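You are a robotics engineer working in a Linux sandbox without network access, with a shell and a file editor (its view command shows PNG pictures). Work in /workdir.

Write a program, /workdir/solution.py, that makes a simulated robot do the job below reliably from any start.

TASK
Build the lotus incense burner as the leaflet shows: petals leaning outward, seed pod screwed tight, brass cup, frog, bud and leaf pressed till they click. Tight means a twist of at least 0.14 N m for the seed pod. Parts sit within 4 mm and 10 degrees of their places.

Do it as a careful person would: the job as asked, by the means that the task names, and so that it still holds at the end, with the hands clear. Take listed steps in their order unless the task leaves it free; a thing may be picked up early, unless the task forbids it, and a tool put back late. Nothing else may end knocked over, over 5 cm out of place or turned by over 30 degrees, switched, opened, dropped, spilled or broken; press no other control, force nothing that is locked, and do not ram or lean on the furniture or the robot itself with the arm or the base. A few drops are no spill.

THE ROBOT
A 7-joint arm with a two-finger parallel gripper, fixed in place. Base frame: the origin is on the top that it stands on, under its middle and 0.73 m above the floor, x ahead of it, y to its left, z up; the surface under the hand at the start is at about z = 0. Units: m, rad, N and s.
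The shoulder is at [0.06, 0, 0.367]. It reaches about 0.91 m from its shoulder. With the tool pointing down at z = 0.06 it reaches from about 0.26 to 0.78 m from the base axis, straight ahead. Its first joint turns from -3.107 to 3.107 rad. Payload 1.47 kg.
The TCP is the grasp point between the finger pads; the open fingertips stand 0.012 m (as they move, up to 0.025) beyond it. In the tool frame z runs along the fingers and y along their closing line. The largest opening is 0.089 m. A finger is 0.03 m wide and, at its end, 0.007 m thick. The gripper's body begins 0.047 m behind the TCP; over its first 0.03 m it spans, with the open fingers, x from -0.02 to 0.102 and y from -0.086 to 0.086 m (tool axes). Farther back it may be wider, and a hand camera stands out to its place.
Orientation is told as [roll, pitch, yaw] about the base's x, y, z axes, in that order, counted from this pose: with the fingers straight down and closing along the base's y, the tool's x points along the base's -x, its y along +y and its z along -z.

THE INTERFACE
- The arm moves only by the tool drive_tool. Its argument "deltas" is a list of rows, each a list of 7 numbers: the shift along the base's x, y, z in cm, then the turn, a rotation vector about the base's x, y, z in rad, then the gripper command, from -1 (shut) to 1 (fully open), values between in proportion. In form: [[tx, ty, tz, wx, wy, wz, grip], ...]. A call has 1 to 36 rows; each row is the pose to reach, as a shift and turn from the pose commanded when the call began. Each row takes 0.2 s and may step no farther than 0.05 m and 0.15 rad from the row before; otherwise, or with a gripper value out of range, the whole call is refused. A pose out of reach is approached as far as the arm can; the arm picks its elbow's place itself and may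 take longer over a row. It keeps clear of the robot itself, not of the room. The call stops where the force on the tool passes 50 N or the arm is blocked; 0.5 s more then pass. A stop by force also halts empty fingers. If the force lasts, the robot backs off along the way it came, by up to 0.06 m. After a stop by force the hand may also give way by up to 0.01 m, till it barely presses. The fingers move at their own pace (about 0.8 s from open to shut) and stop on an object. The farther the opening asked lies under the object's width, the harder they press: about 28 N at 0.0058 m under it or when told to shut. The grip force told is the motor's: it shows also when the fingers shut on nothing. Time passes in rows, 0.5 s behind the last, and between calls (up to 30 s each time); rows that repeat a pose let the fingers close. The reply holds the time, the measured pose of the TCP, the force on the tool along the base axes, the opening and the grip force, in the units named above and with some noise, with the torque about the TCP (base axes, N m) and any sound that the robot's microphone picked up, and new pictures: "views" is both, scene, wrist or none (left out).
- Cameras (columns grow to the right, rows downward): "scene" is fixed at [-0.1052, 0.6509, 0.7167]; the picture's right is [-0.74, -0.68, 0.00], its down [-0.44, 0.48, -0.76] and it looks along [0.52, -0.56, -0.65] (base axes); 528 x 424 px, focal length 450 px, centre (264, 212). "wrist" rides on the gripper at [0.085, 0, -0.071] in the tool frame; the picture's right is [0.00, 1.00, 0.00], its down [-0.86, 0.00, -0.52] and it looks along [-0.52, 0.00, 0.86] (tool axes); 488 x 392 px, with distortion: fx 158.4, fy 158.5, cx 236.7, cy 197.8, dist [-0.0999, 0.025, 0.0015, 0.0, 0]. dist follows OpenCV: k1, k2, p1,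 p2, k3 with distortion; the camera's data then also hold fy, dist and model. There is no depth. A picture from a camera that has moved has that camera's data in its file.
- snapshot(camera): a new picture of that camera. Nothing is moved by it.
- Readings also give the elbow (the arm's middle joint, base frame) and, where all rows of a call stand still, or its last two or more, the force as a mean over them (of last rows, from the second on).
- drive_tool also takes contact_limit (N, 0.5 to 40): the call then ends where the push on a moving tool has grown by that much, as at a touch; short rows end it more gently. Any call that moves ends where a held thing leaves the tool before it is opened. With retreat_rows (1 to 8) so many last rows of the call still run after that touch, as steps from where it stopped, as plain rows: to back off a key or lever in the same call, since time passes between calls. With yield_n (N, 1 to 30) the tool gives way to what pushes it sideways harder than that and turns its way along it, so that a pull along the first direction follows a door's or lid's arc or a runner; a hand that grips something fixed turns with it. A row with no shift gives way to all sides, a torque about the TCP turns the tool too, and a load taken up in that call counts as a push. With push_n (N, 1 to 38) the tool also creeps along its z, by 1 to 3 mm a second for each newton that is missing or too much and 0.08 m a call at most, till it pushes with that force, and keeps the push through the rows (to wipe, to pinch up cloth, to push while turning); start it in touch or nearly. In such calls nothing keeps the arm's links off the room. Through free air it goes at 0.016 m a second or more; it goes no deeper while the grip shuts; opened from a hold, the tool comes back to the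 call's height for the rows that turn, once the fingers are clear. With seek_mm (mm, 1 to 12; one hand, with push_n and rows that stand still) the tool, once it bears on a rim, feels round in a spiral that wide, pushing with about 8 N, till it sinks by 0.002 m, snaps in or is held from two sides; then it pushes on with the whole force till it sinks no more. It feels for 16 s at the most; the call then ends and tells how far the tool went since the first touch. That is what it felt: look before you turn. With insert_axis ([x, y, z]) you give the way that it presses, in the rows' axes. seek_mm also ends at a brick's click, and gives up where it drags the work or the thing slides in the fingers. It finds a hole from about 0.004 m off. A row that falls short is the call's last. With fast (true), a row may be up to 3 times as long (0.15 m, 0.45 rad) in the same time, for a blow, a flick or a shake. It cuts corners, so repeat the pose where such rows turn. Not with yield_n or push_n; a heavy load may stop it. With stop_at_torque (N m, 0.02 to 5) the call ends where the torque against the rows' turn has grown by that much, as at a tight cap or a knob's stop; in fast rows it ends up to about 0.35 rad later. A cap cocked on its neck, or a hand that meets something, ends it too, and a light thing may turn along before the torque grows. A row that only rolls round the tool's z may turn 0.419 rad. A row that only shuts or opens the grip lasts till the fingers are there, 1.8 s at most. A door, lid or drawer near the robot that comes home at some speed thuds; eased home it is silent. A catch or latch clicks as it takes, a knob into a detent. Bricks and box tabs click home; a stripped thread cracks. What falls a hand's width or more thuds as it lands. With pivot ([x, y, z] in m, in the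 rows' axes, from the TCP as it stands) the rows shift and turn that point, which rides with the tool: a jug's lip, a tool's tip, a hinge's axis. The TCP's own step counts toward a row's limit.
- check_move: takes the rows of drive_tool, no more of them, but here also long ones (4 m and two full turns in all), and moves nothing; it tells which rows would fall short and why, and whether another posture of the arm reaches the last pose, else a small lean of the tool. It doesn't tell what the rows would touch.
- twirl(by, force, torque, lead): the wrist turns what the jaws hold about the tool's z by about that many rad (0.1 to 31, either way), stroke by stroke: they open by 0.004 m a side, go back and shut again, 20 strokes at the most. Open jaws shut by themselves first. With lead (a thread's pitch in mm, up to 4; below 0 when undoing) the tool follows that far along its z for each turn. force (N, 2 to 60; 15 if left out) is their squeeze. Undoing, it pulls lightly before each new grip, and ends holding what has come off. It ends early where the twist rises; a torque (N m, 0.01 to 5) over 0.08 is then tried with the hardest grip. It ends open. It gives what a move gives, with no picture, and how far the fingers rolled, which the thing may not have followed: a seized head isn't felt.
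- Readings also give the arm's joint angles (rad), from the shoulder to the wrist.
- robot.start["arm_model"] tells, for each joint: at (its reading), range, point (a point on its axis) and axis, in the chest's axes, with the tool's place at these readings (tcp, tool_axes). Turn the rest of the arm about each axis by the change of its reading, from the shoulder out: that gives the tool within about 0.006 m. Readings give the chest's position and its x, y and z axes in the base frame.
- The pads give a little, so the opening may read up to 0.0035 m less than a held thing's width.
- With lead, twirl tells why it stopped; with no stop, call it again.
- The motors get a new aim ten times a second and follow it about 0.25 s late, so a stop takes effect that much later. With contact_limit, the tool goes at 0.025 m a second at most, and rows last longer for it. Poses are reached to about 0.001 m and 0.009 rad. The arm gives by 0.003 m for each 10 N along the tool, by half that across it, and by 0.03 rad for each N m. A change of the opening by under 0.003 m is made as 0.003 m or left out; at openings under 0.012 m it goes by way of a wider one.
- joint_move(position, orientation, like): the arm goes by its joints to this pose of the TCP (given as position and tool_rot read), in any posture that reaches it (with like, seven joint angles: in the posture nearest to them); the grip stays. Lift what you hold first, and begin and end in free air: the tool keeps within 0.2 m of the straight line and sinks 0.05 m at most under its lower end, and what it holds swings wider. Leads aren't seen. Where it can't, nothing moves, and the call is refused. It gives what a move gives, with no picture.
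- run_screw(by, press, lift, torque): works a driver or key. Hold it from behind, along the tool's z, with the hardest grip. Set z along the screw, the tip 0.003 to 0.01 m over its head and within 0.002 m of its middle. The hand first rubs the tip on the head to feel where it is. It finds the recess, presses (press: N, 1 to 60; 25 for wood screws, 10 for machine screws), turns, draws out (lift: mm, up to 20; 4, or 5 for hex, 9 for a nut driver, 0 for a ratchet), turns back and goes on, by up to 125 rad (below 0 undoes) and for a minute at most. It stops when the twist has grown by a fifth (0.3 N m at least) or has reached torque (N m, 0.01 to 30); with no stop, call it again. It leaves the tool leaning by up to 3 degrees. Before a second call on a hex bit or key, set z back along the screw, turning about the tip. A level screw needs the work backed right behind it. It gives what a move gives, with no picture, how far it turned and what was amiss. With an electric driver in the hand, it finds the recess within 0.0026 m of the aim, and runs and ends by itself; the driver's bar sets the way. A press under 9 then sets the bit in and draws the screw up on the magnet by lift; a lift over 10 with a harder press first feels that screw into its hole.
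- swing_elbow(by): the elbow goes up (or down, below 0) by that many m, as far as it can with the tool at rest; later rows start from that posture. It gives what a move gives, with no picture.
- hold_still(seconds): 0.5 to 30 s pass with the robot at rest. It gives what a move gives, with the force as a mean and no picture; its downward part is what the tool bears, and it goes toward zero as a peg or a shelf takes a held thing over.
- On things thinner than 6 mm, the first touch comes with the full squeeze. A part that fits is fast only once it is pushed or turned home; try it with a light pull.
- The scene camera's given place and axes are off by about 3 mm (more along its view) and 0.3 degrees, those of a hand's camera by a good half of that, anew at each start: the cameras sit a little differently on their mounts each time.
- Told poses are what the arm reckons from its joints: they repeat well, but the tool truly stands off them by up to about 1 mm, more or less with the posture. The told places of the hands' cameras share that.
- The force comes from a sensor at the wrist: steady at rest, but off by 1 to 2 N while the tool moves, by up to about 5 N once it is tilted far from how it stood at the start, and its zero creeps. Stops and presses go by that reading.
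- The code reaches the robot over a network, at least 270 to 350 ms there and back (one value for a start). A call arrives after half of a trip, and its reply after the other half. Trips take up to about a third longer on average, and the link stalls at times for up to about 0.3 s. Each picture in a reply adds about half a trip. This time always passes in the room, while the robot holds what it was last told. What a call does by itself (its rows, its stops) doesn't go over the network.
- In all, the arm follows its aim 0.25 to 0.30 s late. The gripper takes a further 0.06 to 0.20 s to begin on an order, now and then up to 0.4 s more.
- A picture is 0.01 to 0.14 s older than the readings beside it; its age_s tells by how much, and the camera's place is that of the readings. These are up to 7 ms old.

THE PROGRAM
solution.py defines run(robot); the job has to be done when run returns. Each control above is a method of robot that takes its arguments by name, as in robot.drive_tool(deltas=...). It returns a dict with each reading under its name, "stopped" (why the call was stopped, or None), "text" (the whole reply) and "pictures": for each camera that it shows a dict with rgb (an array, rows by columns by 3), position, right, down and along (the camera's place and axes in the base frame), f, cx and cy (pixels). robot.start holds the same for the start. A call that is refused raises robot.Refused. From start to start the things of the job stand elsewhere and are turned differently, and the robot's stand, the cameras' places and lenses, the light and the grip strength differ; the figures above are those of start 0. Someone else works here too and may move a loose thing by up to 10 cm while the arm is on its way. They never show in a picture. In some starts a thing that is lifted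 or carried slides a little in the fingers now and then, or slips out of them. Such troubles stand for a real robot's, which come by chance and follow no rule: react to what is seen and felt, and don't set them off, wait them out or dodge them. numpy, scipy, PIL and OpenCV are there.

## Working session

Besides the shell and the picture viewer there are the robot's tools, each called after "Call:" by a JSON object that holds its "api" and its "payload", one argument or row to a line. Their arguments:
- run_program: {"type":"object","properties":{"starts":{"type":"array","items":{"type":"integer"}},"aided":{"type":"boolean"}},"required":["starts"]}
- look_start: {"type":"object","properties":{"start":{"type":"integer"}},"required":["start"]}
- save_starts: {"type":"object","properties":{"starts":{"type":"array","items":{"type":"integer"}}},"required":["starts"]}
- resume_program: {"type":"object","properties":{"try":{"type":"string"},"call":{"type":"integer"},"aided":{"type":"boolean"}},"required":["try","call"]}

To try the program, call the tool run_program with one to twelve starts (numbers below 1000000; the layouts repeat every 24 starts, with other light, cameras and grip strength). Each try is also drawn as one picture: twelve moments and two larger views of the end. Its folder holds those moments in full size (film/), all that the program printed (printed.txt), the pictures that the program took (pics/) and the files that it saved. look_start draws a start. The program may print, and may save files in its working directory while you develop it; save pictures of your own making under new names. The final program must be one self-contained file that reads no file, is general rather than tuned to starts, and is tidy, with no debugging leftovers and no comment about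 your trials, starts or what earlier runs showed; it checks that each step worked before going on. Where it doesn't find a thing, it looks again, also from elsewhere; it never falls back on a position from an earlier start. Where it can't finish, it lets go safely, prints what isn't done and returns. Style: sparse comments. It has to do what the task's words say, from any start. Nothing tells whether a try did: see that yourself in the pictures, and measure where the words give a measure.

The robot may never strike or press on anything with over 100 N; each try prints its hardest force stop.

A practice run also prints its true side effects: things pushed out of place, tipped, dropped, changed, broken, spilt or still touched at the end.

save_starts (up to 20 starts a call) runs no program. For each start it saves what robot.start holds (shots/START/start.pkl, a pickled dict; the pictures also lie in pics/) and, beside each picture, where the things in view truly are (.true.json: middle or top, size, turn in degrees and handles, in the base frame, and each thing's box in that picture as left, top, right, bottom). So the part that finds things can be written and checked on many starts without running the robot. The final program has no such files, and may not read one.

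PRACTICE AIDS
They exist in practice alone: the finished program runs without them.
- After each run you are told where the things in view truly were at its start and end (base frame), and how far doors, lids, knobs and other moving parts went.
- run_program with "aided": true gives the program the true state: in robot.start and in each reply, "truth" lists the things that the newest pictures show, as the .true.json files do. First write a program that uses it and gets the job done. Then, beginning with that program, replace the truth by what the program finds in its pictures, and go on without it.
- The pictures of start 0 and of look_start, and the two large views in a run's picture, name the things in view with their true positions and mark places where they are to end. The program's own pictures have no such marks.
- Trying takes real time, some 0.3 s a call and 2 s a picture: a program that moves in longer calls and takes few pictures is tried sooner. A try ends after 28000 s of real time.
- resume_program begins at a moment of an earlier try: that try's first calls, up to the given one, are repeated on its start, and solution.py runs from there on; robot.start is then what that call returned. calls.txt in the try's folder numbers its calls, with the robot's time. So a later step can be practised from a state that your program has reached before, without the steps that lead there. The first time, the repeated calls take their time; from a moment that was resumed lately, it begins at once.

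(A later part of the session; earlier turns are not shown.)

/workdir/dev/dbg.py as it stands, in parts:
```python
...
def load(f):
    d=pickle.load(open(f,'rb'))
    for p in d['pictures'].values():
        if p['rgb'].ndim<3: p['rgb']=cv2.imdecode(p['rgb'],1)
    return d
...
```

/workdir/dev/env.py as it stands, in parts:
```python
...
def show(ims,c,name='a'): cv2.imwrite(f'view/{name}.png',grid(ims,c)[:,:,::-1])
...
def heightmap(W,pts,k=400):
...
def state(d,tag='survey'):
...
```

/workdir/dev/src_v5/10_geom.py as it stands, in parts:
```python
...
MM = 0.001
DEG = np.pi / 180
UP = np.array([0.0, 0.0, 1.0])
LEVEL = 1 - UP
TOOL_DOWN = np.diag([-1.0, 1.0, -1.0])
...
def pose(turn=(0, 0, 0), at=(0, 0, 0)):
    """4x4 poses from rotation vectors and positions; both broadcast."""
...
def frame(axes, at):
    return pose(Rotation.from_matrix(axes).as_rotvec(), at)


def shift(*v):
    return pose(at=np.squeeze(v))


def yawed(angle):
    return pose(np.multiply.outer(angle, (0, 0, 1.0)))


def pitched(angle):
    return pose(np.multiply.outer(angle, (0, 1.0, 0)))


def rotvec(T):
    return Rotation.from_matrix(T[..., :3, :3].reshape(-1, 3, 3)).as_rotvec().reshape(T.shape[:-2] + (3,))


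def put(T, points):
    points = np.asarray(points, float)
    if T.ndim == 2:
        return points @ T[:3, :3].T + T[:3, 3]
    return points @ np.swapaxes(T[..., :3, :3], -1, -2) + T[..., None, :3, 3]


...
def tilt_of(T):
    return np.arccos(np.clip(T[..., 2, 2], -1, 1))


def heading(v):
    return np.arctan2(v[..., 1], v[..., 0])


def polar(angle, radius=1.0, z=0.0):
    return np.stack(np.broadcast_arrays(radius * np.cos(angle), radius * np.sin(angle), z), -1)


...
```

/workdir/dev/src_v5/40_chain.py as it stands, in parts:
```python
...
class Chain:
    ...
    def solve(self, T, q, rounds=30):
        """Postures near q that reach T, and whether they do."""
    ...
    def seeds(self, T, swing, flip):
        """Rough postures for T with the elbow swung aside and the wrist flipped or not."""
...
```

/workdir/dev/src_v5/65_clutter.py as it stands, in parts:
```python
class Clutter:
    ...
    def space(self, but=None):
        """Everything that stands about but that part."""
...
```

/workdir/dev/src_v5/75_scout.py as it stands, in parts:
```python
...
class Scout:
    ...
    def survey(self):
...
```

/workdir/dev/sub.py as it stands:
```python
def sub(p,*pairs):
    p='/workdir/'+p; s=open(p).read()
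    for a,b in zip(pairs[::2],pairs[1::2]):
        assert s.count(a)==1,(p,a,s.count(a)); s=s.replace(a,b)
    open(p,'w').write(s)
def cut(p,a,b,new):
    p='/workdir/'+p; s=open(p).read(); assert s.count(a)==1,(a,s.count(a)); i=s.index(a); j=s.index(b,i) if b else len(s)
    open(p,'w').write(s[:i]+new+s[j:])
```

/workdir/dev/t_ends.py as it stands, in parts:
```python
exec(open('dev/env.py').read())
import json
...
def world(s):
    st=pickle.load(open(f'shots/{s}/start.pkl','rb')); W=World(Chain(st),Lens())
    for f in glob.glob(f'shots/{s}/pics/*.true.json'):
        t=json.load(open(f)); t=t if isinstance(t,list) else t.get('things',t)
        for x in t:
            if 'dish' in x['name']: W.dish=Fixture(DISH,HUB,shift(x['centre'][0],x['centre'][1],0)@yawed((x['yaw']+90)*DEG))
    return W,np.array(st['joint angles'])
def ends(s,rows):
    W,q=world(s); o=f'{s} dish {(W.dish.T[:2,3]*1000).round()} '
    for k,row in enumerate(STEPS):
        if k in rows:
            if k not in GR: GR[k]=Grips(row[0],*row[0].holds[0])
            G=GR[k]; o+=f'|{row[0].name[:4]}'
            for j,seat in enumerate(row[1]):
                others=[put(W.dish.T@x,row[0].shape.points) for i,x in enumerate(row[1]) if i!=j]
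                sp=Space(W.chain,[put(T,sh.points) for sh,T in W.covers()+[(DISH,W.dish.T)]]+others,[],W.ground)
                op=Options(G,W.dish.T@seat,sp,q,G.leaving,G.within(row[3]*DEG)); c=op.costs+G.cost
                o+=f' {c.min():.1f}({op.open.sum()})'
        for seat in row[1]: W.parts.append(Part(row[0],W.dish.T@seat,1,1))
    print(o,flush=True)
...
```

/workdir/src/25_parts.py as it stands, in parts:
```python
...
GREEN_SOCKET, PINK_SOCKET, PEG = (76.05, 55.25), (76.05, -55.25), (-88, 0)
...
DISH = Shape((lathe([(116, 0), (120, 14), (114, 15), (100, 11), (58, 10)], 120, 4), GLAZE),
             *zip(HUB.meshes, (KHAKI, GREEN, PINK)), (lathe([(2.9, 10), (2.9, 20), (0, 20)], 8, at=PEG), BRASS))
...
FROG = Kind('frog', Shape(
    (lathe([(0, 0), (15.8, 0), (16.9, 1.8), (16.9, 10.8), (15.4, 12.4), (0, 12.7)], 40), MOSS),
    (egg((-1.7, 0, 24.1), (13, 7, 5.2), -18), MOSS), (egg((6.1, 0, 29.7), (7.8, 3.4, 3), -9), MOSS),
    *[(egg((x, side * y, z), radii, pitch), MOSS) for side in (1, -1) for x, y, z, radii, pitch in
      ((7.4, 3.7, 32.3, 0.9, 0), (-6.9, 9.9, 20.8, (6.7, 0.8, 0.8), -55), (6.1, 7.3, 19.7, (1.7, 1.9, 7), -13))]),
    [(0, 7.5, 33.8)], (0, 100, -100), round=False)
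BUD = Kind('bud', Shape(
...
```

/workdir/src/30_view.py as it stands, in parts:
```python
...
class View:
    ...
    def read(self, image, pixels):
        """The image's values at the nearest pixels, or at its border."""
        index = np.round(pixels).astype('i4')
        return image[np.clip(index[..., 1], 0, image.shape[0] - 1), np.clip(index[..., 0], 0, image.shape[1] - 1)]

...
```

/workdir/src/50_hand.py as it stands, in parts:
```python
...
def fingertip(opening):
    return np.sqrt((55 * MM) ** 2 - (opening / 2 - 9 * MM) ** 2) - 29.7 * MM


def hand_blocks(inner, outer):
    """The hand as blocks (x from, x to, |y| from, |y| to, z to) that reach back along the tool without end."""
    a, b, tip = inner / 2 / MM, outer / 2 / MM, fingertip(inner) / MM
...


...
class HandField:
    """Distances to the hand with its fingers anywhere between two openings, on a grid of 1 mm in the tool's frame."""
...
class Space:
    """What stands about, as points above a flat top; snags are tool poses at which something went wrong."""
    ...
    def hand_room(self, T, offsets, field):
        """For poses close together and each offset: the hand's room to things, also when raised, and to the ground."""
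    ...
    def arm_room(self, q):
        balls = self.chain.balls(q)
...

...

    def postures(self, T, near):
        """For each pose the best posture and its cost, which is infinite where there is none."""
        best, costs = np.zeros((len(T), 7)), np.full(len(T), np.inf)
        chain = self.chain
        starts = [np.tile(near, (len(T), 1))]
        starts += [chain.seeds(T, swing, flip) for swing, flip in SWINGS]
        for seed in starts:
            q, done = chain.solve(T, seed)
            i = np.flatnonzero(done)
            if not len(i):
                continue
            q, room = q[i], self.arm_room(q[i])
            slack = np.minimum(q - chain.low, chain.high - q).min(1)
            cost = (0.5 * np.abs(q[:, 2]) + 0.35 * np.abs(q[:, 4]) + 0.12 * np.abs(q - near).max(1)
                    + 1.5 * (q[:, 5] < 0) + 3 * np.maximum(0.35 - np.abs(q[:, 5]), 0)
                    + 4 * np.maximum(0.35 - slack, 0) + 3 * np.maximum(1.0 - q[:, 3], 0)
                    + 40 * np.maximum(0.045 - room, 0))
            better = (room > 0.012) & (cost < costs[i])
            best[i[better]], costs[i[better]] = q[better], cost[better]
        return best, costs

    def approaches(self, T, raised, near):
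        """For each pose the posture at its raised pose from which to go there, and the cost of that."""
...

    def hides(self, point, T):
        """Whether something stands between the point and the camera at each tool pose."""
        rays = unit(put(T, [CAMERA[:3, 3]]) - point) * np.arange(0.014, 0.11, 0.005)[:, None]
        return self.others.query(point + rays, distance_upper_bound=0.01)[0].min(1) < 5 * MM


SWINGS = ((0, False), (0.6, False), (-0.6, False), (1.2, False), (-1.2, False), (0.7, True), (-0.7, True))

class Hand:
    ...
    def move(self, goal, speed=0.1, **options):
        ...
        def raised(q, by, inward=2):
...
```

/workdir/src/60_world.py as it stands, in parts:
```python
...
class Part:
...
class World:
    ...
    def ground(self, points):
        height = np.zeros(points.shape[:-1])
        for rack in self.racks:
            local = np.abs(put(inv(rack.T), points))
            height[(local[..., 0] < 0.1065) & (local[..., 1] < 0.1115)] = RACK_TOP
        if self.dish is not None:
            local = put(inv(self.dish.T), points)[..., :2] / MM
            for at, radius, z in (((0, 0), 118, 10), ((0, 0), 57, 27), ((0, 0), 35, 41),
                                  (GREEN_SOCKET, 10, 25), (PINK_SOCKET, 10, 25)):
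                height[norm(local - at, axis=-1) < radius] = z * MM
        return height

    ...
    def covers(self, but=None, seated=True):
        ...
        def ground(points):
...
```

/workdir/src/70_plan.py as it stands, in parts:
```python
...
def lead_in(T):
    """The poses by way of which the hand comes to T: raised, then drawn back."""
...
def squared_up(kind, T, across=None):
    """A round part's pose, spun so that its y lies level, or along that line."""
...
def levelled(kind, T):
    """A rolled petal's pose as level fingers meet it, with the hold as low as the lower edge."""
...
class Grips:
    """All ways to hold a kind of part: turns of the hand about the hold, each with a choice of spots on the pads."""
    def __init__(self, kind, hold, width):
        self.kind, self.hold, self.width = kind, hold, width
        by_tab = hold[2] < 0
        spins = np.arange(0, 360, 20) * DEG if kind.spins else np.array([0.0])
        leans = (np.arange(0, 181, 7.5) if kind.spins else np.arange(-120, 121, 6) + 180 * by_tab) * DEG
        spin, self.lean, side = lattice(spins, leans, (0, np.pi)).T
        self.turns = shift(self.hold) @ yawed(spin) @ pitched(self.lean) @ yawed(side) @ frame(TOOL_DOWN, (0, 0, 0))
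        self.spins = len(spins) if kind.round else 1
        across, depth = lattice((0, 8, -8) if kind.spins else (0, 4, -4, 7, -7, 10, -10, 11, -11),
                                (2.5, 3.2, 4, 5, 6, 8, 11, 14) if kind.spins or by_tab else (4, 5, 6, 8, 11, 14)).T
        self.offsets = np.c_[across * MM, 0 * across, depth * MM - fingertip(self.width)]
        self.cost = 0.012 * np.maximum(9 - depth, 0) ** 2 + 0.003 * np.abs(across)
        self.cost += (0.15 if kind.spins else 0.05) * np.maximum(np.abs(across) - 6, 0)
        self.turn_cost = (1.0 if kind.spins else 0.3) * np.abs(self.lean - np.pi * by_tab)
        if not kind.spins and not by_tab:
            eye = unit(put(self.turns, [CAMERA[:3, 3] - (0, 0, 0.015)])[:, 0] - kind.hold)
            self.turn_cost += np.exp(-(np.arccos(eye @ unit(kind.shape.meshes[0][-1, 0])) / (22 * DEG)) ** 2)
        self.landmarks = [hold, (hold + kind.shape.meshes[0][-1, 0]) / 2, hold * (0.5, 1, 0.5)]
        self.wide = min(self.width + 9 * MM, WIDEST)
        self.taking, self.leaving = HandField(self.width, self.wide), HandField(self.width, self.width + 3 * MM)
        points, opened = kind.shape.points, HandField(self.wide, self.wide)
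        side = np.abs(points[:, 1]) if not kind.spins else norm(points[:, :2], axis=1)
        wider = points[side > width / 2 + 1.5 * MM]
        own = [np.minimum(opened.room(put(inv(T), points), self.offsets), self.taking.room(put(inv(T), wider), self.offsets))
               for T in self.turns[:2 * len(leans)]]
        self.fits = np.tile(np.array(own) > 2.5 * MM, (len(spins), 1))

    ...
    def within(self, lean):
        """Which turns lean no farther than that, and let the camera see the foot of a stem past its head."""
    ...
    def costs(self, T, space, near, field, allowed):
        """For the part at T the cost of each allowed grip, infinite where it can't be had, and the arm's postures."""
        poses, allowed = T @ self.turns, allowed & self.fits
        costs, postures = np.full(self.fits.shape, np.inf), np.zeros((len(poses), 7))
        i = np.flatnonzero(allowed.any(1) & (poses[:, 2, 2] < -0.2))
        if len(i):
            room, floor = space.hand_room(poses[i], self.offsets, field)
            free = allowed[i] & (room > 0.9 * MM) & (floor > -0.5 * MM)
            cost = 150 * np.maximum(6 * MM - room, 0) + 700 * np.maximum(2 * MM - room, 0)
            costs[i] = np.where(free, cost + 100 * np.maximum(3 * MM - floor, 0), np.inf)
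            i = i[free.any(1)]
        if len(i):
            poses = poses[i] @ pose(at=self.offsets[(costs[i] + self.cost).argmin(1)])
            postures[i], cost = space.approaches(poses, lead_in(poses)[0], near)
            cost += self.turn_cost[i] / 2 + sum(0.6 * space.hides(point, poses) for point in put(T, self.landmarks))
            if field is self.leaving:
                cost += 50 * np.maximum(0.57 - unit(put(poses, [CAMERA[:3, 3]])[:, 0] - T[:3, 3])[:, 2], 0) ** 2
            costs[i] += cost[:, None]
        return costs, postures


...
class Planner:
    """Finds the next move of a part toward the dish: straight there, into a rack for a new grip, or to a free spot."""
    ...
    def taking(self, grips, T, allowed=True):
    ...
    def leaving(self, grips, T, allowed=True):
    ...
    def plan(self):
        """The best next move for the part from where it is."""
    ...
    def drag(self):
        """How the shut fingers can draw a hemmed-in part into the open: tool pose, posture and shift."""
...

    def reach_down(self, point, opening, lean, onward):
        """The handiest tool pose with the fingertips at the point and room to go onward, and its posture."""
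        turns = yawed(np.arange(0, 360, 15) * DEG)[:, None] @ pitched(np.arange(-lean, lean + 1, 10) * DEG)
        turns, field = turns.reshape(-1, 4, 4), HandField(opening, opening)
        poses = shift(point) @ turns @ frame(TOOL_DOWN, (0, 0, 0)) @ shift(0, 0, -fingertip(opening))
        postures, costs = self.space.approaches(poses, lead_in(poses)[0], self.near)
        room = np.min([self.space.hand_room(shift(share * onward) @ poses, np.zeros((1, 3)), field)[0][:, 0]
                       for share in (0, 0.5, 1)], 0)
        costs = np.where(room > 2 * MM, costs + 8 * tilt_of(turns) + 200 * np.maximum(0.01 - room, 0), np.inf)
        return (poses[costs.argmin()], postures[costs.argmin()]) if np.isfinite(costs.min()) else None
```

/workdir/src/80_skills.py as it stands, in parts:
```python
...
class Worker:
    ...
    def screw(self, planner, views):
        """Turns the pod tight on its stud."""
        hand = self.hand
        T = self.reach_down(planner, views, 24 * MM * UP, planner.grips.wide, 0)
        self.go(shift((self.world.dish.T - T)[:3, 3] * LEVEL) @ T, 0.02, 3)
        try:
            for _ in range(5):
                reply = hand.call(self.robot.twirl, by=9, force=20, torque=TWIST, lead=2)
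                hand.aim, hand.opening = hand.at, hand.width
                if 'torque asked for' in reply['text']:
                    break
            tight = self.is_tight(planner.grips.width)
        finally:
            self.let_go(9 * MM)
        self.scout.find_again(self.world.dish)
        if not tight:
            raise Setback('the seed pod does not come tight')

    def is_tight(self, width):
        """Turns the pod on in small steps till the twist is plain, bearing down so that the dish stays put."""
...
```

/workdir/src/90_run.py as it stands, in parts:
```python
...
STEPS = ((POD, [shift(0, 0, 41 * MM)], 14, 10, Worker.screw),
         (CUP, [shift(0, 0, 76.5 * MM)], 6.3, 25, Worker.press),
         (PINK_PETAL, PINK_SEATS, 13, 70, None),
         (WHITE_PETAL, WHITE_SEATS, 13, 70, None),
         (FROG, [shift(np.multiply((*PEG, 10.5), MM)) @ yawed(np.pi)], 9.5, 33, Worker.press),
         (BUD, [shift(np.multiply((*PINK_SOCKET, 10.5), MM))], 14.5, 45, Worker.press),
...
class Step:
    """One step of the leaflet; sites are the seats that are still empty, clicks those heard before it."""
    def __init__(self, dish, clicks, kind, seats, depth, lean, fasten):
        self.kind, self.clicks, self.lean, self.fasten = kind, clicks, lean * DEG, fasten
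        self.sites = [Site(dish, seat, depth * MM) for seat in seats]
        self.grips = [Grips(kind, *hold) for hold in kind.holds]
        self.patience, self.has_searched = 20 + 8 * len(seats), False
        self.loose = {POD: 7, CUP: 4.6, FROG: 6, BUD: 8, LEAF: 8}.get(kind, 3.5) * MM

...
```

```bash
cd /workdir; export OMP_NUM_THREADS=1; cat /tmp/2.txt | tail -2; cat > /tmp/a.py <<'EOF'
__name__='x'; exec(open('dev/t_ends.py').read())
G=Grips(FROG,*FROG.holds[0])
for s in (23,10,3):
    W,q=world(s)
    for row in STEPS[:4]:
        for seat in row[1]: W.parts.append(Part(row[0],W.dish.T@seat,1,1))
    sp=Space(W.chain,[put(T,sh.points) for sh,T in W.covers()+[(DISH,W.dish.T)]],[],W.ground)
    T=W.dish.T@STEPS[4][1][0]; poses=T@G.turns; i=np.flatnonzero((G.within(46*DEG)&G.fits).any(1))
    room,floor=sp.hand_room(poses[i],G.offsets,G.leaving); room=np.where((floor>-.5*MM)&G.fits[i],room,-1)
    print('layout',s,'peg from axis',norm(T[:3,3]-W.chain.foot).round(3),'dish x vs outward',((heading(W.dish.T[:3,0])-heading(W.dish.T[:3,3]-W.chain.foot))/DEG).round())
    for j in np.flatnonzero(room.max(1)>.9*MM):
        k=room[j].argmax(); P=poses[i[j]]@shift(G.offsets[k]); L=inv(W.dish.T)@P
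        qq,c=sp.postures(P[None],q); c2=sp.approaches(P[None],lead_in(P)[0][None],q)[1]
        print(f'  lean {G.lean[i[j]]/DEG:.0f} toward {heading(-L[:3,2])/DEG:.0f} cam {heading(L[:3,0])/DEG:.0f} room {room[j,k]*1000:.1f} off {G.offsets[k]*1000} c {c[0]:.1f} {c2[0]:.1f}')
EOF
python /tmp/a.py
```

```text
025_start53 pod D0/8p0|cup D1/8p0|pink r6 D1/18 skip skip skip s9 r5 D1/12 skip skip DRAG skip skip s9 r5 D0/18 skip s10 r6 D2/6 s10 r6 UNDONE|white D-0/12 r3 D-0/6 r3 D0/18 D3/24 D3/6|frog s14 s14 s14 s14 s14 s14 UNDONE|bud D0/0p0|leaf s6 D1/38p0|cone D2/0
025_start50 pod D0/8p0|cup D1/8p0|pink r3 D0/12 s7 r3 D0/0 skip skip r5 D1/18 skip NONE[ -59 -541    5]t69 skip NONE[ -59 -541    5]t69 skip NONE[ -59 -541    5]t69 skip NONE[ -59 -541    5]t69 skip NONE[ -59 -541    5]t69 skip NONE[ -59 -541    5]t69 skip UNDONE|white D0/18 r5 D1/12 r5 D0/12 s6 D2/12 D2/12|frog D2/7p10|bud D0/0p0|leaf D2/30p0|cone D2/8
layout 23 peg from axis 0.282 dish x vs outward -34.0
  lean 0 toward -0 cam -0 room 1.0 off [ -8.    -0.   -22.23] c 1.4 inf
  lean 0 toward 180 cam 180 room 1.0 off [  8.     0.   -22.23] c 1.5 inf
  lean 7 toward 180 cam -0 room 1.3 off [  0.     0.   -22.23] c 1.2 inf
  lean 7 toward 180 cam 180 room 1.3 off [  0.     0.   -22.23] c 1.3 inf
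  lean 0 toward 180 cam 180 room 1.0 off [  8.     0.   -22.23] c 1.5 inf
  lean 0 toward -0 cam -0 room 1.0 off [ -8.    -0.   -22.23] c 1.4 inf
layout 10 peg from axis 0.261 dish x vs outward -28.0
  lean 0 toward -0 cam -0 room 1.0 off [ -8.    -0.   -22.23] c 1.7 inf
  lean 7 toward 180 cam -0 room 1.3 off [  0.     0.   -22.23] c 1.6 inf
  lean 0 toward -0 cam -0 room 1.0 off [ -8.    -0.   -22.23] c 1.7 inf
layout 3 peg from axis 0.134 dish x vs outward -16.0
```

```bash
cd /workdir; export OMP_NUM_THREADS=1; cat > /tmp/a.py <<'EOF'
__name__='x'; exec(open('dev/t_ends.py').read())
G=Grips(FROG,*FROG.holds[0])
W,q=world(23)
for row in STEPS[:4]:
    for seat in row[1]: W.parts.append(Part(row[0],W.dish.T@seat,1,1))
sp=Space(W.chain,[put(T,sh.points) for sh,T in W.covers()+[(DISH,W.dish.T)]],[],W.ground)
for lean in (0,8,15,23,30):
  for off in (0,8,-8):
    P=W.dish.T@shift(-.088,0,.018)@pitched(-lean*DEG)@yawed(np.pi)@frame(TOOL_DOWN,(0,0,0))@shift(off*MM,0,-.0222)
    pts=sp.fine[sp.fine[:,2]>.016]; loc=put(inv(P),pts); B=hand_blocks(G.width,G.width+.003)
    loc[:,1]=abs(loc[:,1]); D=np.array([norm(loc-np.clip(loc,(b[0],b[2],-.15),(b[1],b[3],b[4])),axis=1) for b in B])
    corner=put(P,G.leaving.corners); 
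    qq,c=sp.postures(P[None],q); ab,done=W.chain.solve(lead_in(P)[0][None],qq)
    print(lean,off,'cam',(inv(W.dish.T)@P)[0,0].round(),'blocks',(D.min(1)*1000).round(0),'floor %.1f'%((corner[:,2]-W.ground(corner)).min()*1000),c,qq[0],done,sp.arm_room(ab))
print(W.chain.low,W.chain.high)
EOF
python /tmp/a.py; ls dev view | tr '\n' ' '
```

```text
0 0 cam 1.0 blocks [ 3.  2.  0.  0. 12. 25. 11.  2. 57.] floor 5.5 [1.51] [-1.7   0.45  0.65  2.72 -1.38  0.27  1.78] [ True] [0.07]
0 8 cam 1.0 blocks [ 0.  0.  0.  0. 11. 24. 11.  2. 52.] floor 5.5 [1.63] [-1.71  0.46  0.65  2.71 -1.35  0.28  1.75] [ True] [0.08]
0 -8 cam 1.0 blocks [11. 10.  8.  6. 14. 27. 11.  2. 63.] floor 5.5 [1.37] [-1.69  0.44  0.65  2.74 -1.4   0.27  1.82] [ True] [0.06]
8 0 cam 1.0 blocks [ 8.  8.  5.  6. 17. 34. 22. 13. 69.] floor 3.4 [1.19] [-1.72  0.45  0.72  2.73 -1.76  0.36  2.2 ] [ True] [0.04]
8 8 cam 1.0 blocks [ 1.  0.  0.  0. 16. 32. 22. 13. 63.] floor 4.5 [1.23] [-1.73  0.45  0.72  2.72 -1.74  0.36  2.16] [ True] [0.04]
8 -8 cam 1.0 blocks [14. 16. 13. 13. 20. 38. 22. 13. 73.] floor 2.3 [1.2] [-1.7   0.45  0.72  2.74 -1.78  0.36  2.24] [ True] [0.03]
15 0 cam 1.0 blocks [12. 12. 10. 12. 23. 43. 29. 25. 75.] floor 1.7 [1.28] [-1.21  0.34  0.35  2.73 -2.    0.29  2.61] [ True] [0.03]
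15 8 cam 1.0 blocks [ 5.  4.  2.  5. 20. 40. 29. 25. 72.] floor 3.7 [1.3] [-1.23  0.34  0.34  2.72 -1.98  0.28  2.57] [ True] [0.03]
15 -8 cam 1.0 blocks [14. 19. 18. 19. 27. 48. 29. 23. 79.] floor -0.4 [1.26] [-1.19  0.35  0.35  2.74 -2.01  0.3   2.65] [ True] [0.03]
23 0 cam 1.0 blocks [14. 16. 15. 19. 30. 55. 38. 31. 82.] floor -0.2 [1.4] [-1.65  0.47  0.85  2.8  -2.07  0.66  2.67] [ True] [0.03]
23 8 cam 1.0 blocks [ 8.  8.  7. 13. 27. 51. 38. 35. 78.] floor 2.9 [1.4] [-1.67  0.45  0.85  2.8  -2.06  0.64  2.65] [ True] [0.03]
23 -8 cam 1.0 blocks [14. 19. 23. 26. 35. 56. 38. 29. 86.] floor -3.3 [1.4] [-1.62  0.48  0.85  2.81 -2.07  0.68  2.7 ] [ True] [0.03]
30 0 cam 1.0 blocks [14. 19. 20. 25. 37. 60. 47. 39. 88.] floor -1.7 [1.83] [-1.58  0.51  0.89  2.84 -2.11  0.86  2.8 ] [ True] [0.03]
30 8 cam 1.0 blocks [11. 11. 12. 19. 33. 60. 47. 40. 85.] floor 2.3 [1.73] [-1.61  0.49  0.9   2.83 -2.11  0.83  2.78] [ True] [0.03]
30 -8 cam 1.0 blocks [14. 19. 27. 31. 42. 62. 47. 38. 92.] floor -5.7 [1.93] [-1.55  0.54  0.88  2.84 -2.11  0.88  2.83] [ True] [0.03]
[-3.05 -2.02 -3.05 -0.05 -3.05 -1.66 -3.05] [3.05 2.06 3.05 3.16 3.05 3.11 3.05]
dev: base.py build.sh cals.pkl cam.py colours.pkl dbg.py e_close.py e_collect.py e_jump.py e_late.py e_peck.py e_screw.py env.py f_frog.py f_petal.py f_round.py f_round2.py fit.py fitdish.py fitmodels.py fitpetal.py frog.cal frogdata.py l.sh lay.py mid.py obs.py petal2_p.cal petal2_w.cal petal3_p.cal petal3_w.cal petal4_w.cal petal_p.cal petal_w.cal pics.py sheet.py src_v1 src_v2 src_v3 src_v4 src_v5 sub.py t_cal.py t_chain.py t_col.py t_ends.py t_find.py t_held.py t_lay.py t_plan.py trace.py zoom.py  view: a.png b.png c.png leaflet.png m24.png p.png s0.png sc0.png sc1.png sc2.png sc3.png w.png w0.png 
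```

```bash
cd /workdir; export OMP_NUM_THREADS=1; cat > /tmp/p4.py <<'EOF'
exec(open('dev/sub.py').read())
sub('src/60_world.py',"""            for at, radius, z in (((0, 0), 118, 10), ((0, 0), 57, 27), ((0, 0), 35, 41),
                                  (GREEN_SOCKET, 10, 25), (PINK_SOCKET, 10, 25)):
""","""            radius = norm(local, axis=-1)
            height = np.where(radius < 120, np.interp(radius, (58, 100, 114), (10, 11, 15)) * MM, height)
            for at, radius, z in (((0, 0), 57, 27), ((0, 0), 35, 41), (GREEN_SOCKET, 10, 25), (PINK_SOCKET, 10, 25)):
""")
sub('src/90_run.py',"(FROG, [shift(np.multiply((*PEG, 10.5), MM)) @ yawed(np.pi)], 9.5, 33,","(FROG, [shift(np.multiply((*PEG, 12), MM)) @ yawed(np.pi)], 8, 33,","FROG: 6,","FROG: 4.5,")
sub('src/25_parts.py',"[(0, 7.5, 33.8)]","[(0, 8.3, 33.8)]")
sub('src/70_plan.py',"(0, 8, -8) if kind.spins else","(0, 8, -8) if kind.round else")
EOF
python /tmp/p4.py;  timeout 500 python dev/t_ends.py 0 24 4 | tr '\n' ' '
```

```text
0 dish [285.  35.] |frog 6.0(18) 1 dish [ 305. -109.] |frog 5.3(13) 2 dish [ 213. -242.] |frog 6.1(7) 3 dish [265.  67.] |frog 7.4(10) 4 dish [292. 275.] |frog 2.6(40) 5 dish [319. 182.] |frog inf(0) 6 dish [ 294. -191.] |frog 3.7(18) 7 dish [287. 198.] |frog inf(0) 8 dish [319. 119.] |frog inf(0) 9 dish [269.  40.] |frog inf(0) 10 dish [340. 184.] |frog inf(0) 11 dish [352.  91.] |frog 3.0(20) 12 dish [336.  65.] |frog 4.9(10) 13 dish [325.  89.] |frog 5.0(11) 14 dish [318.  76.] |frog 1.5(64) 15 dish [290. 183.] |frog inf(0) 16 dish [320. 183.] |frog inf(0) 17 dish [277. 115.] |frog 5.6(30) 18 dish [313. 178.] |frog inf(0) 19 dish [288. 113.] |frog 5.3(30) 20 dish [352. -98.] |frog 3.1(7) 21 dish [302. 132.] |frog inf(0) 22 dish [ 299. -107.] |frog 5.7(10) 23 dish [ 270. -281.] |frog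 2.6(11) 
```

```bash
cd /workdir; export OMP_NUM_THREADS=1; cat > /tmp/a.py <<'EOF'
__name__='x'; exec(open('dev/t_ends.py').read())
G=Grips(FROG,*FROG.holds[0]); R=np.random.default_rng(0)
for s in (10,8,9,3):
    W,q=world(s)
    for row in STEPS[:4]:
        for seat in row[1]: W.parts.append(Part(row[0],W.dish.T@seat,1,1))
    sp=Space(W.chain,[put(T,sh.points) for sh,T in W.covers()+[(DISH,W.dish.T)]],[],W.ground)
    T=W.dish.T@STEPS[4][1][0]; poses=T@G.turns; i=np.flatnonzero((G.within(46*DEG)&G.fits).any(1))
    room,floor=sp.hand_room(poses[i],G.offsets,G.leaving); room=np.where((floor>-.5*MM)&G.fits[i],room,-1)
    print('layout',s,'peg from axis',norm(T[:3,3]-W.chain.foot).round(3),'dish x vs outward',((heading(W.dish.T[:3,0])-heading(W.dish.T[:3,3]-W.chain.foot))/DEG).round()); seen=set()
    for j in np.flatnonzero(room.max(1)>.9*MM):
        k=room[j].argmax(); P=poses[i[j]]@shift(G.offsets[k]); L=inv(W.dish.T)@P
        key=tuple((L[:3,:3]*20).round().ravel()+0)
        if key in seen: continue
        seen.add(key)
        qq,c=sp.postures(P[None],q); c2=sp.approaches(P[None],lead_in(P)[0][None],q)[1]
        N=300; Q,d=W.chain.solve(np.tile(P,(N,1,1)),R.uniform(W.chain.low*.8,W.chain.high*.8,(N,7)),80); Q=Q[d]; ar=sp.arm_room(Q) if len(Q) else np.zeros(0); Q=Q[ar>.012]
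        if len(Q): A,d=W.chain.solve(np.tile(lead_in(P)[0],(len(Q),1,1)),Q); g=d&(np.abs(A-Q).max(1)<.9)&(sp.arm_room(A)>.012); Q=Q[g]
        print(f'  lean {G.lean[i[j]]/DEG:.0f} toward {heading(-L[:3,2])/DEG:.0f} cam {heading(L[:3,0])/DEG:.0f} room {room[j,k]*1000:.1f} off {G.offsets[k][0]*1000} c {c[0]:.1f} {c2[0]:.1f} rand {len(Q)}',Q[np.abs(Q[:,2]).argmin()].round(1) if len(Q) else '')
EOF
python /tmp/a.py
```

```text
layout 10 peg from axis 0.261 dish x vs outward -28.0
  lean 0 toward -0 cam -0 room 3.0 off -7.0 c 1.6 inf rand 99 [ 0.8  0.3 -0.   3.  -0.  -0.1  0.7]
  lean 7 toward 180 cam -0 room 3.0 off 0.0 c 1.7 inf rand 89 [ 1.2  0.4 -0.1  2.6  2.5 -0.1 -1.5]
  lean 15 toward 180 cam -0 room 3.0 off 0.0 c 1.8 inf rand 35 [ 1.6  0.5 -0.5  2.6  2.9  0.  -1.9]
  lean 22 toward 180 cam -0 room 3.0 off 0.0 c 2.7 inf rand 12 [ 0.2  1.1  0.9  2.9  1.  -1.3 -0.1]
  lean 7 toward -0 cam 180 room 3.0 off 11.0 c 1.5 inf rand 128 [ 0.6  0.5 -0.   2.4 -2.9 -0.4  0.4]
layout 8 peg from axis 0.211 dish x vs outward -27.0
  lean 0 toward -0 cam -0 room 3.4 off -4.0 c 2.2 inf rand 77 [ 0.6  0.4 -0.1  2.6 -2.9 -0.1 -2.8]
  lean 7 toward 180 cam -0 room 3.0 off 0.0 c 2.2 inf rand 24 [ 1.1  0.4 -0.3  2.7  2.9 -0.  -2. ]
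  lean 15 toward 180 cam -0 room 3.0 off 0.0 c 2.8 inf rand 0 
  lean 7 toward -0 cam 180 room 3.0 off 11.0 c 2.3 inf rand 111 [ 0.5  0.5 -0.   2.5 -2.9 -0.3  0.3]
layout 9 peg from axis 0.13 dish x vs outward -14.0
layout 3 peg from axis 0.134 dish x vs outward -16.0
  lean 0 toward -0 cam -0 room 1.0 off -4.0 c 3.8 3.8 rand 40 [ 0.6  0.3 -0.   2.9  2.9  0.  -2.3]
```

```bash
cd /workdir; export OMP_NUM_THREADS=1; cat > /tmp/a.py <<'EOF'
__name__='x'; exec(open('dev/t_ends.py').read())
for s in range(24):
    W,q=world(s); peg=put(W.dish.T,(-.088,0,0)); r=norm(peg-W.chain.foot); o=f'{s} peg {r:.3f} x{peg[0]:.3f} '
    t=[]
    for f in glob.glob(f'shots/{s}/pics/*.true.json'):
        u=json.load(open(f)); t+=u if isinstance(u,list) else u.get('things',u)
    seen=set()
    for x in t:
        if 'centre' not in x or 'dish' in x['name']: continue
        c=put(inv(W.dish.T),x['centre'])*1000; key=tuple(c.round())
        if key in seen: continue
        seen.add(key)
        if 'leaflet' in x['name'] and abs(c[1])<120: o+=f' leaflet {c[0]-96.5:.0f}'
        elif c[0]>0 and norm(c[:2])<215 and 'rack' not in x['name'] and 'tray' not in x['name'] and c[2]<22: o+=f' {x["name"].split()[-1]}{c[:2].round()}'
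    print(o)
EOF
python /tmp/a.py
```

```text
0 peg 0.142 x0.197 
1 peg 0.186 x0.239  petal[  66. -154.] cup[  84. -179.] leaflet 154
2 peg 0.201 x0.151  petal[ 140. -156.] cone[143. -64.]
3 peg 0.133 x0.177 
4 peg 0.304 x0.204  cone[167.  14.]
5 peg 0.250 x0.231  cone[154. -72.]
6 peg 0.216 x0.236 
7 peg 0.242 x0.199  cup[152.  98.]
8 peg 0.210 x0.231 
9 peg 0.129 x0.181 
10 peg 0.261 x0.252 
11 peg 0.222 x0.264  petal[  74. -198.]
12 peg 0.199 x0.248 
13 peg 0.197 x0.237  cone[147. -35.]
14 peg 0.308 x0.321  cone[144. 150.]
15 peg 0.224 x0.203  cone[ 111. -176.]
16 peg 0.258 x0.232 
17 peg 0.174 x0.189 
18 peg 0.241 x0.225  cone[151.  82.]
19 peg 0.181 x0.200  cup[177. -78.]
20 peg 0.233 x0.290  cone[151.   0.]
21 peg 0.196 x0.215  cone[172.  17.]
22 peg 0.179 x0.233 
23 peg 0.282 x0.265  cone[ 166. -131.] cup[162. -29.]
```

```bash
cd /workdir; export OMP_NUM_THREADS=1; cat > /tmp/p5.py <<'EOF'
exec(open('dev/sub.py').read())
cut('src/50_hand.py','    def postures(self','    def hides(','''    def postures(self, T, near, raised=None):
        """For each pose the best posture and its cost, which is infinite where there is none.

        With raised poses, it is the posture there from which the arm comes straight to the pose.
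        """
        best, costs, chain = np.zeros((len(T), 7)), np.full(len(T), np.inf), self.chain
        for seed in [np.tile(near, (len(T), 1))] + [chain.seeds(T, swing, flip) for swing, flip in SWINGS]:
            q, done = chain.solve(T, seed)
            i = np.flatnonzero(done)
            if not len(i):
                continue
            q, room = q[i], self.arm_room(q[i])
            slack = np.minimum(q - chain.low, chain.high - q).min(1)
            cost = (0.5 * np.abs(q[:, 2]) + 0.35 * np.abs(q[:, 4]) + 0.12 * np.abs(q - near).max(1)
                    + 1.5 * (q[:, 5] < 0) + 3 * np.maximum(0.35 - np.abs(q[:, 5]), 0)
                    + 4 * np.maximum(0.35 - slack, 0) + 3 * np.maximum(1.0 - q[:, 3], 0)
                    + 40 * np.maximum(0.045 - room, 0))
            better = (room > 0.012) & (cost < costs[i])
            i, q, cost = i[better], q[better], cost[better]
            if raised is not None and len(i):
                above, done = chain.solve(raised[i], q)
                done &= (np.abs(above - q).max(1) < 0.9) & (self.arm_room(above) > 0.012)
                i, q, cost = i[done], above[done], cost[done]
            best[i], costs[i] = q, cost
        return best, costs

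    def approaches(self, T, near):
        """For each pose the posture from which to come to it, and the cost of that."""
        q, cost = self.postures(T, near, lead_in(T)[0])
        for snag in self.snags:
            alike = np.exp(-(norm(rotvec(T @ inv(snag)), axis=1) / 0.35) ** 2)
            cost += (0.5 + 2 * alike) * (norm(T[:, :3, 3] - snag[:3, 3], axis=1) < 0.025)
        return q, cost

''')
sub('src/50_hand.py',"SWINGS = ((0, False), (0.6, False), (-0.6, False), (1.2, False), (-1.2, False), (0.7, True), (-0.7, True))","SWINGS = [(swing, False) for swing in (0, 0.6, -0.6, 1.2, -1.2)] + [(swing, True) for swing in (0, 0.7, -0.7)]")
sub('src/70_plan.py',"space.approaches(poses, lead_in(poses)[0], near)","space.approaches(poses, near)","self.space.approaches(poses, lead_in(poses)[0], self.near)","self.space.approaches(poses, self.near)")
sub('dev/t_ends.py',"shift(x['centre'][0],x['centre'][1],0)@yawed((x['yaw']+90)*DEG))","shift(x['centre'][0],x['centre'][1],0)@yawed((x['yaw']+90)*DEG)@shift(float(os.environ.get('D',0))*MM,0,0))","f'{s} dish {(W.dish.T[:2,3]*1000).round()} '","f'{s}'")
EOF
python /tmp/p5.py;  (D=0 python dev/t_ends.py 0 24 4 | tr '\n' ' ' > /tmp/1.txt &  D=22 python dev/t_ends.py 0 24 4 | tr '\n' ' ' >/tmp/2.txt; wait); cat /tmp/1.txt /tmp/2.txt | sed 's/|frog//g'; cat > /tmp/a.py <<'EOF'
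exec(open('dev/env.py').read())
for f in sorted(glob.glob('runs/*/survey.state')):
    s=pickle.load(open(f,'rb')); print(int(f.split('start')[1][:2])%24,round(-put(inv(s['leaflet']),s['dish'][:3,3])[0]*1000),end='; ')
for f in sorted(glob.glob('runs/013*/world.pkl')):
    s=pickle.load(open(f,'rb')); print(int(f.split('start')[1][:2])%24,round(-put(inv(s[2]),s[0][:3,3])[0]*1000),end='; ')
EOF
python /tmp/a.py
```

```text
0 6.0(18) 1 3.6(23) 2 4.9(17) 3 7.4(10) 4 2.1(108) 5 3.6(59) 6 3.7(58) 7 3.8(51) 8 4.8(51) 9 inf(0) 10 4.0(59) 11 3.0(60) 12 4.9(20) 13 4.4(29) 14 1.5(137) 15 4.2(51) 16 3.4(59) 17 5.1(50) 18 4.1(59) 19 5.0(50) 20 2.9(112) 21 4.9(21) 22 5.0(50) 23 2.6(130) 0 5.2(30) 1 3.4(101) 2 3.9(53) 3 5.6(30) 4 2.0(126) 5 3.1(68) 6 2.7(100) 7 3.5(53) 8 4.6(50) 9 5.7(30) 10 3.5(103) 11 2.7(114) 12 3.4(84) 13 3.4(59) 14 1.6(128) 15 4.0(60) 16 3.0(74) 17 4.8(21) 18 3.9(67) 19 4.8(21) 20 2.8(136) 21 3.6(58) 22 4.4(30) 23 2.5(140) 6 163; 7 209; 6 163; 7 209; 9 180; 6 163; 7 209; 9 180; 10 155; 9 180; 19 214; 0 219; 1 157; 2 175; 3 166; 4 212; 5 181; 2 175; 4 211; 6 164; 7 209; 9 180; 11 145; 13 171; 14 173; 17 170; 19 215; 20 179; 23 215; 
```

```bash
cd /workdir; export OMP_NUM_THREADS=1; cat > /tmp/p6.py <<'EOF'
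exec(open('dev/sub.py').read())
sub('src/70_plan.py','''    def reach_down(self, point''','''    def elbow_room(self):
        """A short shift of the dish that takes its peg away from the robot's column, as far as there is room."""
        world = self.world
        centre, peg = world.dish.T[:3, 3], put(world.dish.T, np.multiply((*PEG, 0), MM)) * LEVEL - world.chain.foot
        shifts = polar(heading(peg) + np.arange(-45, 46, 15)[:, None] * DEG, np.arange(0, 0.037, 0.004)).reshape(-1, 3)
        things = np.vstack([self.space.rough, self.space.fine]) * LEVEL
        things = cKDTree(things[norm(things - centre * LEVEL, axis=1) > 0.122])
        room = things.query((centre + shifts) * LEVEL)[0]
        merit = np.minimum(norm(peg + shifts, axis=1), 0.195) - 0.3 * norm(shifts, axis=1)
        return shifts[np.where(room >= min(room[0], 0.13), merit, -1).argmax()]

    def reach_down(self, point''')
sub('src/80_skills.py','''        """Turns the pod tight on its stud."""
''','''        """Turns the pod tight on its stud, and by it slides the dish out a little if it stands too near to work on."""
''','''            tight = self.is_tight(planner.grips.width)
''','''            tight, room = self.is_tight(planner.grips.width), planner.elbow_room()
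            if tight and norm(room) > 6 * MM:
                start = hand.at
                hand.move(shift(1.5 * MM * UP) @ hand.aim @ yawed(-0.02))
                hand.move(shift(room) @ hand.aim, 0.02, contact_limit=10)
                self.world.dish.T = shift((hand.at - start)[:3, 3] * LEVEL) @ self.world.dish.T
''')
EOF
python /tmp/p6.py; cat > dev/why.py <<'EOF'
exec(open('dev/env.py').read())
# why.py RUN/START tag x y : why a part has no grip
d='runs/'+sys.argv[1].replace('/','_start'); W,K=state(d,sys.argv[2]); at=np.array(sys.argv[3:5],float)*MM
p=min(W.parts,key=lambda p:norm(p.T[:2,3]-at)); st=Step(W.dish,0,*[r for r in STEPS if r[0] is p.kind][0]); P=Planner(K,st,p,W.q)
print(p.kind.name,p.T[:3,3]*1000,tilt_of(p.T)/DEG,heading(p.T[:3,0])/DEG,'from axis',norm(p.heart-W.chain.foot),heading(p.heart-W.chain.foot)/DEG)
for G in st.grips:
  for T in [p.T]+[levelled(p.kind,p.T)]*int(.1<abs(p.T[2,1]) and not p.kind.spins and G is st.grips[0]):
    poses=squared_up(p.kind,T)@G.turns; i=np.flatnonzero(G.fits.any(1)&(poses[:,2,2]<-.2))
    room,floor=P.space.hand_room(poses[i],G.offsets,G.taking); a=(floor>-.5*MM)&G.fits[i]; b=a&(room>.9*MM)
    o=P.taking(G,T); print('turns',len(i),'floor',a.any(1).sum(),'room',b.any(1).sum(),'arm',o.open.any(1).sum(),'min',o.costs.min().round(1),'leans',np.unique(np.round(180-tilt_of(poses[i][b.any(1)])/DEG))[:12])
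t0=time.time(); pl=P.plan(); print('plan',pl and (round(pl.cost,1),pl.site.fixture is W.dish,pl.site.fixture is None,pl.grips.hold),time.time()-t0); dr=P.drag(); print('drag',dr and (dr[2],180-tilt_of(dr[0])/DEG))
im=heightmap(W,K.points,700); F=inv(shift(W.dish.T[:3,3])@yawed(heading(W.wall[:3,0]))); c=put(F,p.heart); cv2.circle(im,(int((.75-c[1])*700),int((.45-c[0])*700)),30,(255,0,0)); show([im],1,os.environ.get('O','a'))
EOF
python dev/why.py 025/52 survey 415 -196; O=b python dev/why.py 025/52 survey 619 581; O=c python dev/why.py 025/50 survey -59 -541; python -c "
import cv2,numpy as np
cv2.imwrite('view/a.png',np.vstack([cv2.imread('view/b.png'),cv2.imread('view/c.png')]))"
```

```text
pink petal [ 410.25 -171.64    7.14] 69.08079193627783 -77.70225030672981 from axis 0.40674312632571175 -28.931197769214865
turns 44 floor 33 room 0 arm 0 min inf leans []
turns 30 floor 6 room 0 arm 0 min inf leans []
plan None 0.08867669105529785
drag None
white petal [597.68 563.75  10.18] 51.32901110938264 37.963764153188734 from axis 0.8070236985441063 46.07041044661988
turns 50 floor 38 room 6 arm 0 min inf leans [ 3.  9. 15. 21.]
turns 24 floor 0 room 0 arm 0 min inf leans []
plan None 0.14556169509887695
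drag None
pink petal [ -42.62 -560.87    7.04] 69.33538568650803 129.78964840559297 from axis 0.5545367210457162 -102.41972015143625
turns 44 floor 0 room 0 arm 0 min inf leans []
turns 30 floor 2 room 0 arm 0 min inf leans []
plan None 0.029646635055541992
drag None
```

View /workdir/view/a.png

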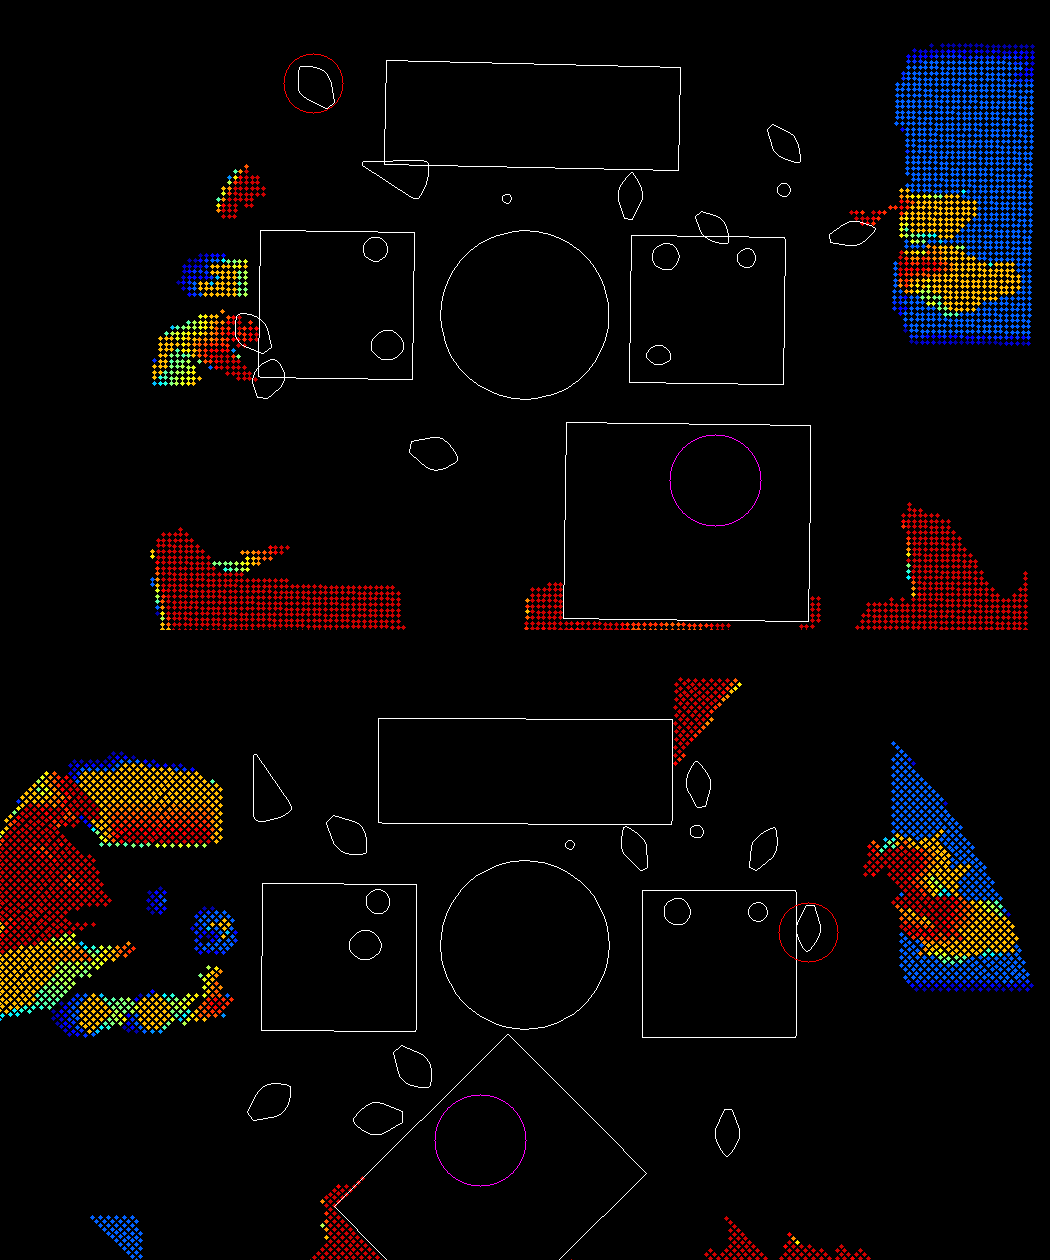

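```bash
cd /workdir; export OMP_NUM_THREADS=1; cat > /tmp/a.py <<'EOF'
exec(open('dev/env.py').read())
for d,at in(('runs/025_start50',(-59,-541)),('runs/025_start52',(619,581))):
    W,K=state(d); p=min(W.parts,key=lambda p:norm(p.T[:2,3]*1000-at)); st=Step(W.dish,0,*[r for r in STEPS if r[0] is p.kind][0]); P=Planner(K,st,p,W.q)
    r0=Planner.reach_down
    def rd(self,point,opening,lean,onward):
        turns = yawed(np.arange(0, 360, 15) * DEG)[:, None] @ pitched(np.arange(-50, 51, 10) * DEG)
        turns, field = turns.reshape(-1, 4, 4), HandField(opening, opening)
        poses = shift(point) @ turns @ frame(TOOL_DOWN, (0, 0, 0)) @ shift(0, 0, -fingertip(opening))
        q,c=self.space.approaches(poses,self.near); room,floor=self.space.hand_room(poses,np.zeros((1,3)),field); ok=np.isfinite(c)
        print('pull',onward*1000,'point',point*1000,'arm',ok.sum(),'room>2',(room[:,0]>2*MM).sum(),'both',(ok&(room[:,0]>2*MM)).sum(),'floor',(floor>0).sum(),np.unique((tilt_of(turns)[ok]/DEG).round()))
    Planner.reach_down=rd; P.drag(); Planner.reach_down=r0
    print('wall',put(inv(W.wall),p.heart)*1000, 'leaflet',put(inv(W.leaflet),p.heart)*1000)
EOF
python /tmp/a.py
```

```text
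pull [14.24 53.13  0.  ] point [ -59.46 -541.43    6.37] arm 150 room>2 39 both 38 floor 72 [ 0. 10. 20. 30. 40. 50.]
pull [ 0. 55.  0.] point [ -59.46 -541.43    6.37] arm 150 room>2 39 both 38 floor 72 [ 0. 10. 20. 30. 40. 50.]
pull [27.5  47.63  0.  ] point [ -59.46 -541.43    6.37] arm 150 room>2 39 both 38 floor 72 [ 0. 10. 20. 30. 40. 50.]
pull [-14.24  53.13   0.  ] point [ -59.46 -541.43    6.37] arm 150 room>2 39 both 38 floor 72 [ 0. 10. 20. 30. 40. 50.]
pull [10.35 38.64  0.  ] point [ -59.46 -541.43    6.37] arm 150 room>2 39 both 38 floor 72 [ 0. 10. 20. 30. 40. 50.]
pull [-11.65  43.47   0.  ] point [ -59.46 -541.43    6.37] arm 150 room>2 39 both 38 floor 72 [ 0. 10. 20. 30. 40. 50.]
wall [-362.89 -348.27    1.03] leaflet [-155.   -405.18    0.99]
pull [-38.89 -38.89   0.  ] point [619.77 581.18   7.46] arm 14 room>2 40 both 0 floor 120 [30. 40. 50.]
pull [-53.13 -14.24   0.  ] point [619.77 581.18   7.46] arm 14 room>2 40 both 0 floor 120 [30. 40. 50.]
pull [-25.  -43.3   0. ] point [619.77 581.18   7.46] arm 14 room>2 40 both 0 floor 120 [30. 40. 50.]
pull [-20.   -34.64   0.  ] point [619.77 581.18   7.46] arm 14 room>2 40 both 0 floor 120 [30. 40. 50.]
pull [-24.75 -24.75   0.  ] point [619.77 581.18   7.46] arm 14 room>2 40 both 0 floor 120 [30. 40. 50.]
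pull [-50.   0.   0.] point [619.77 581.18   7.46] arm 14 room>2 40 both 0 floor 120 [30. 40. 50.]
wall [-72.72 338.26   6.28] leaflet [112.13 313.53   6.24]
```

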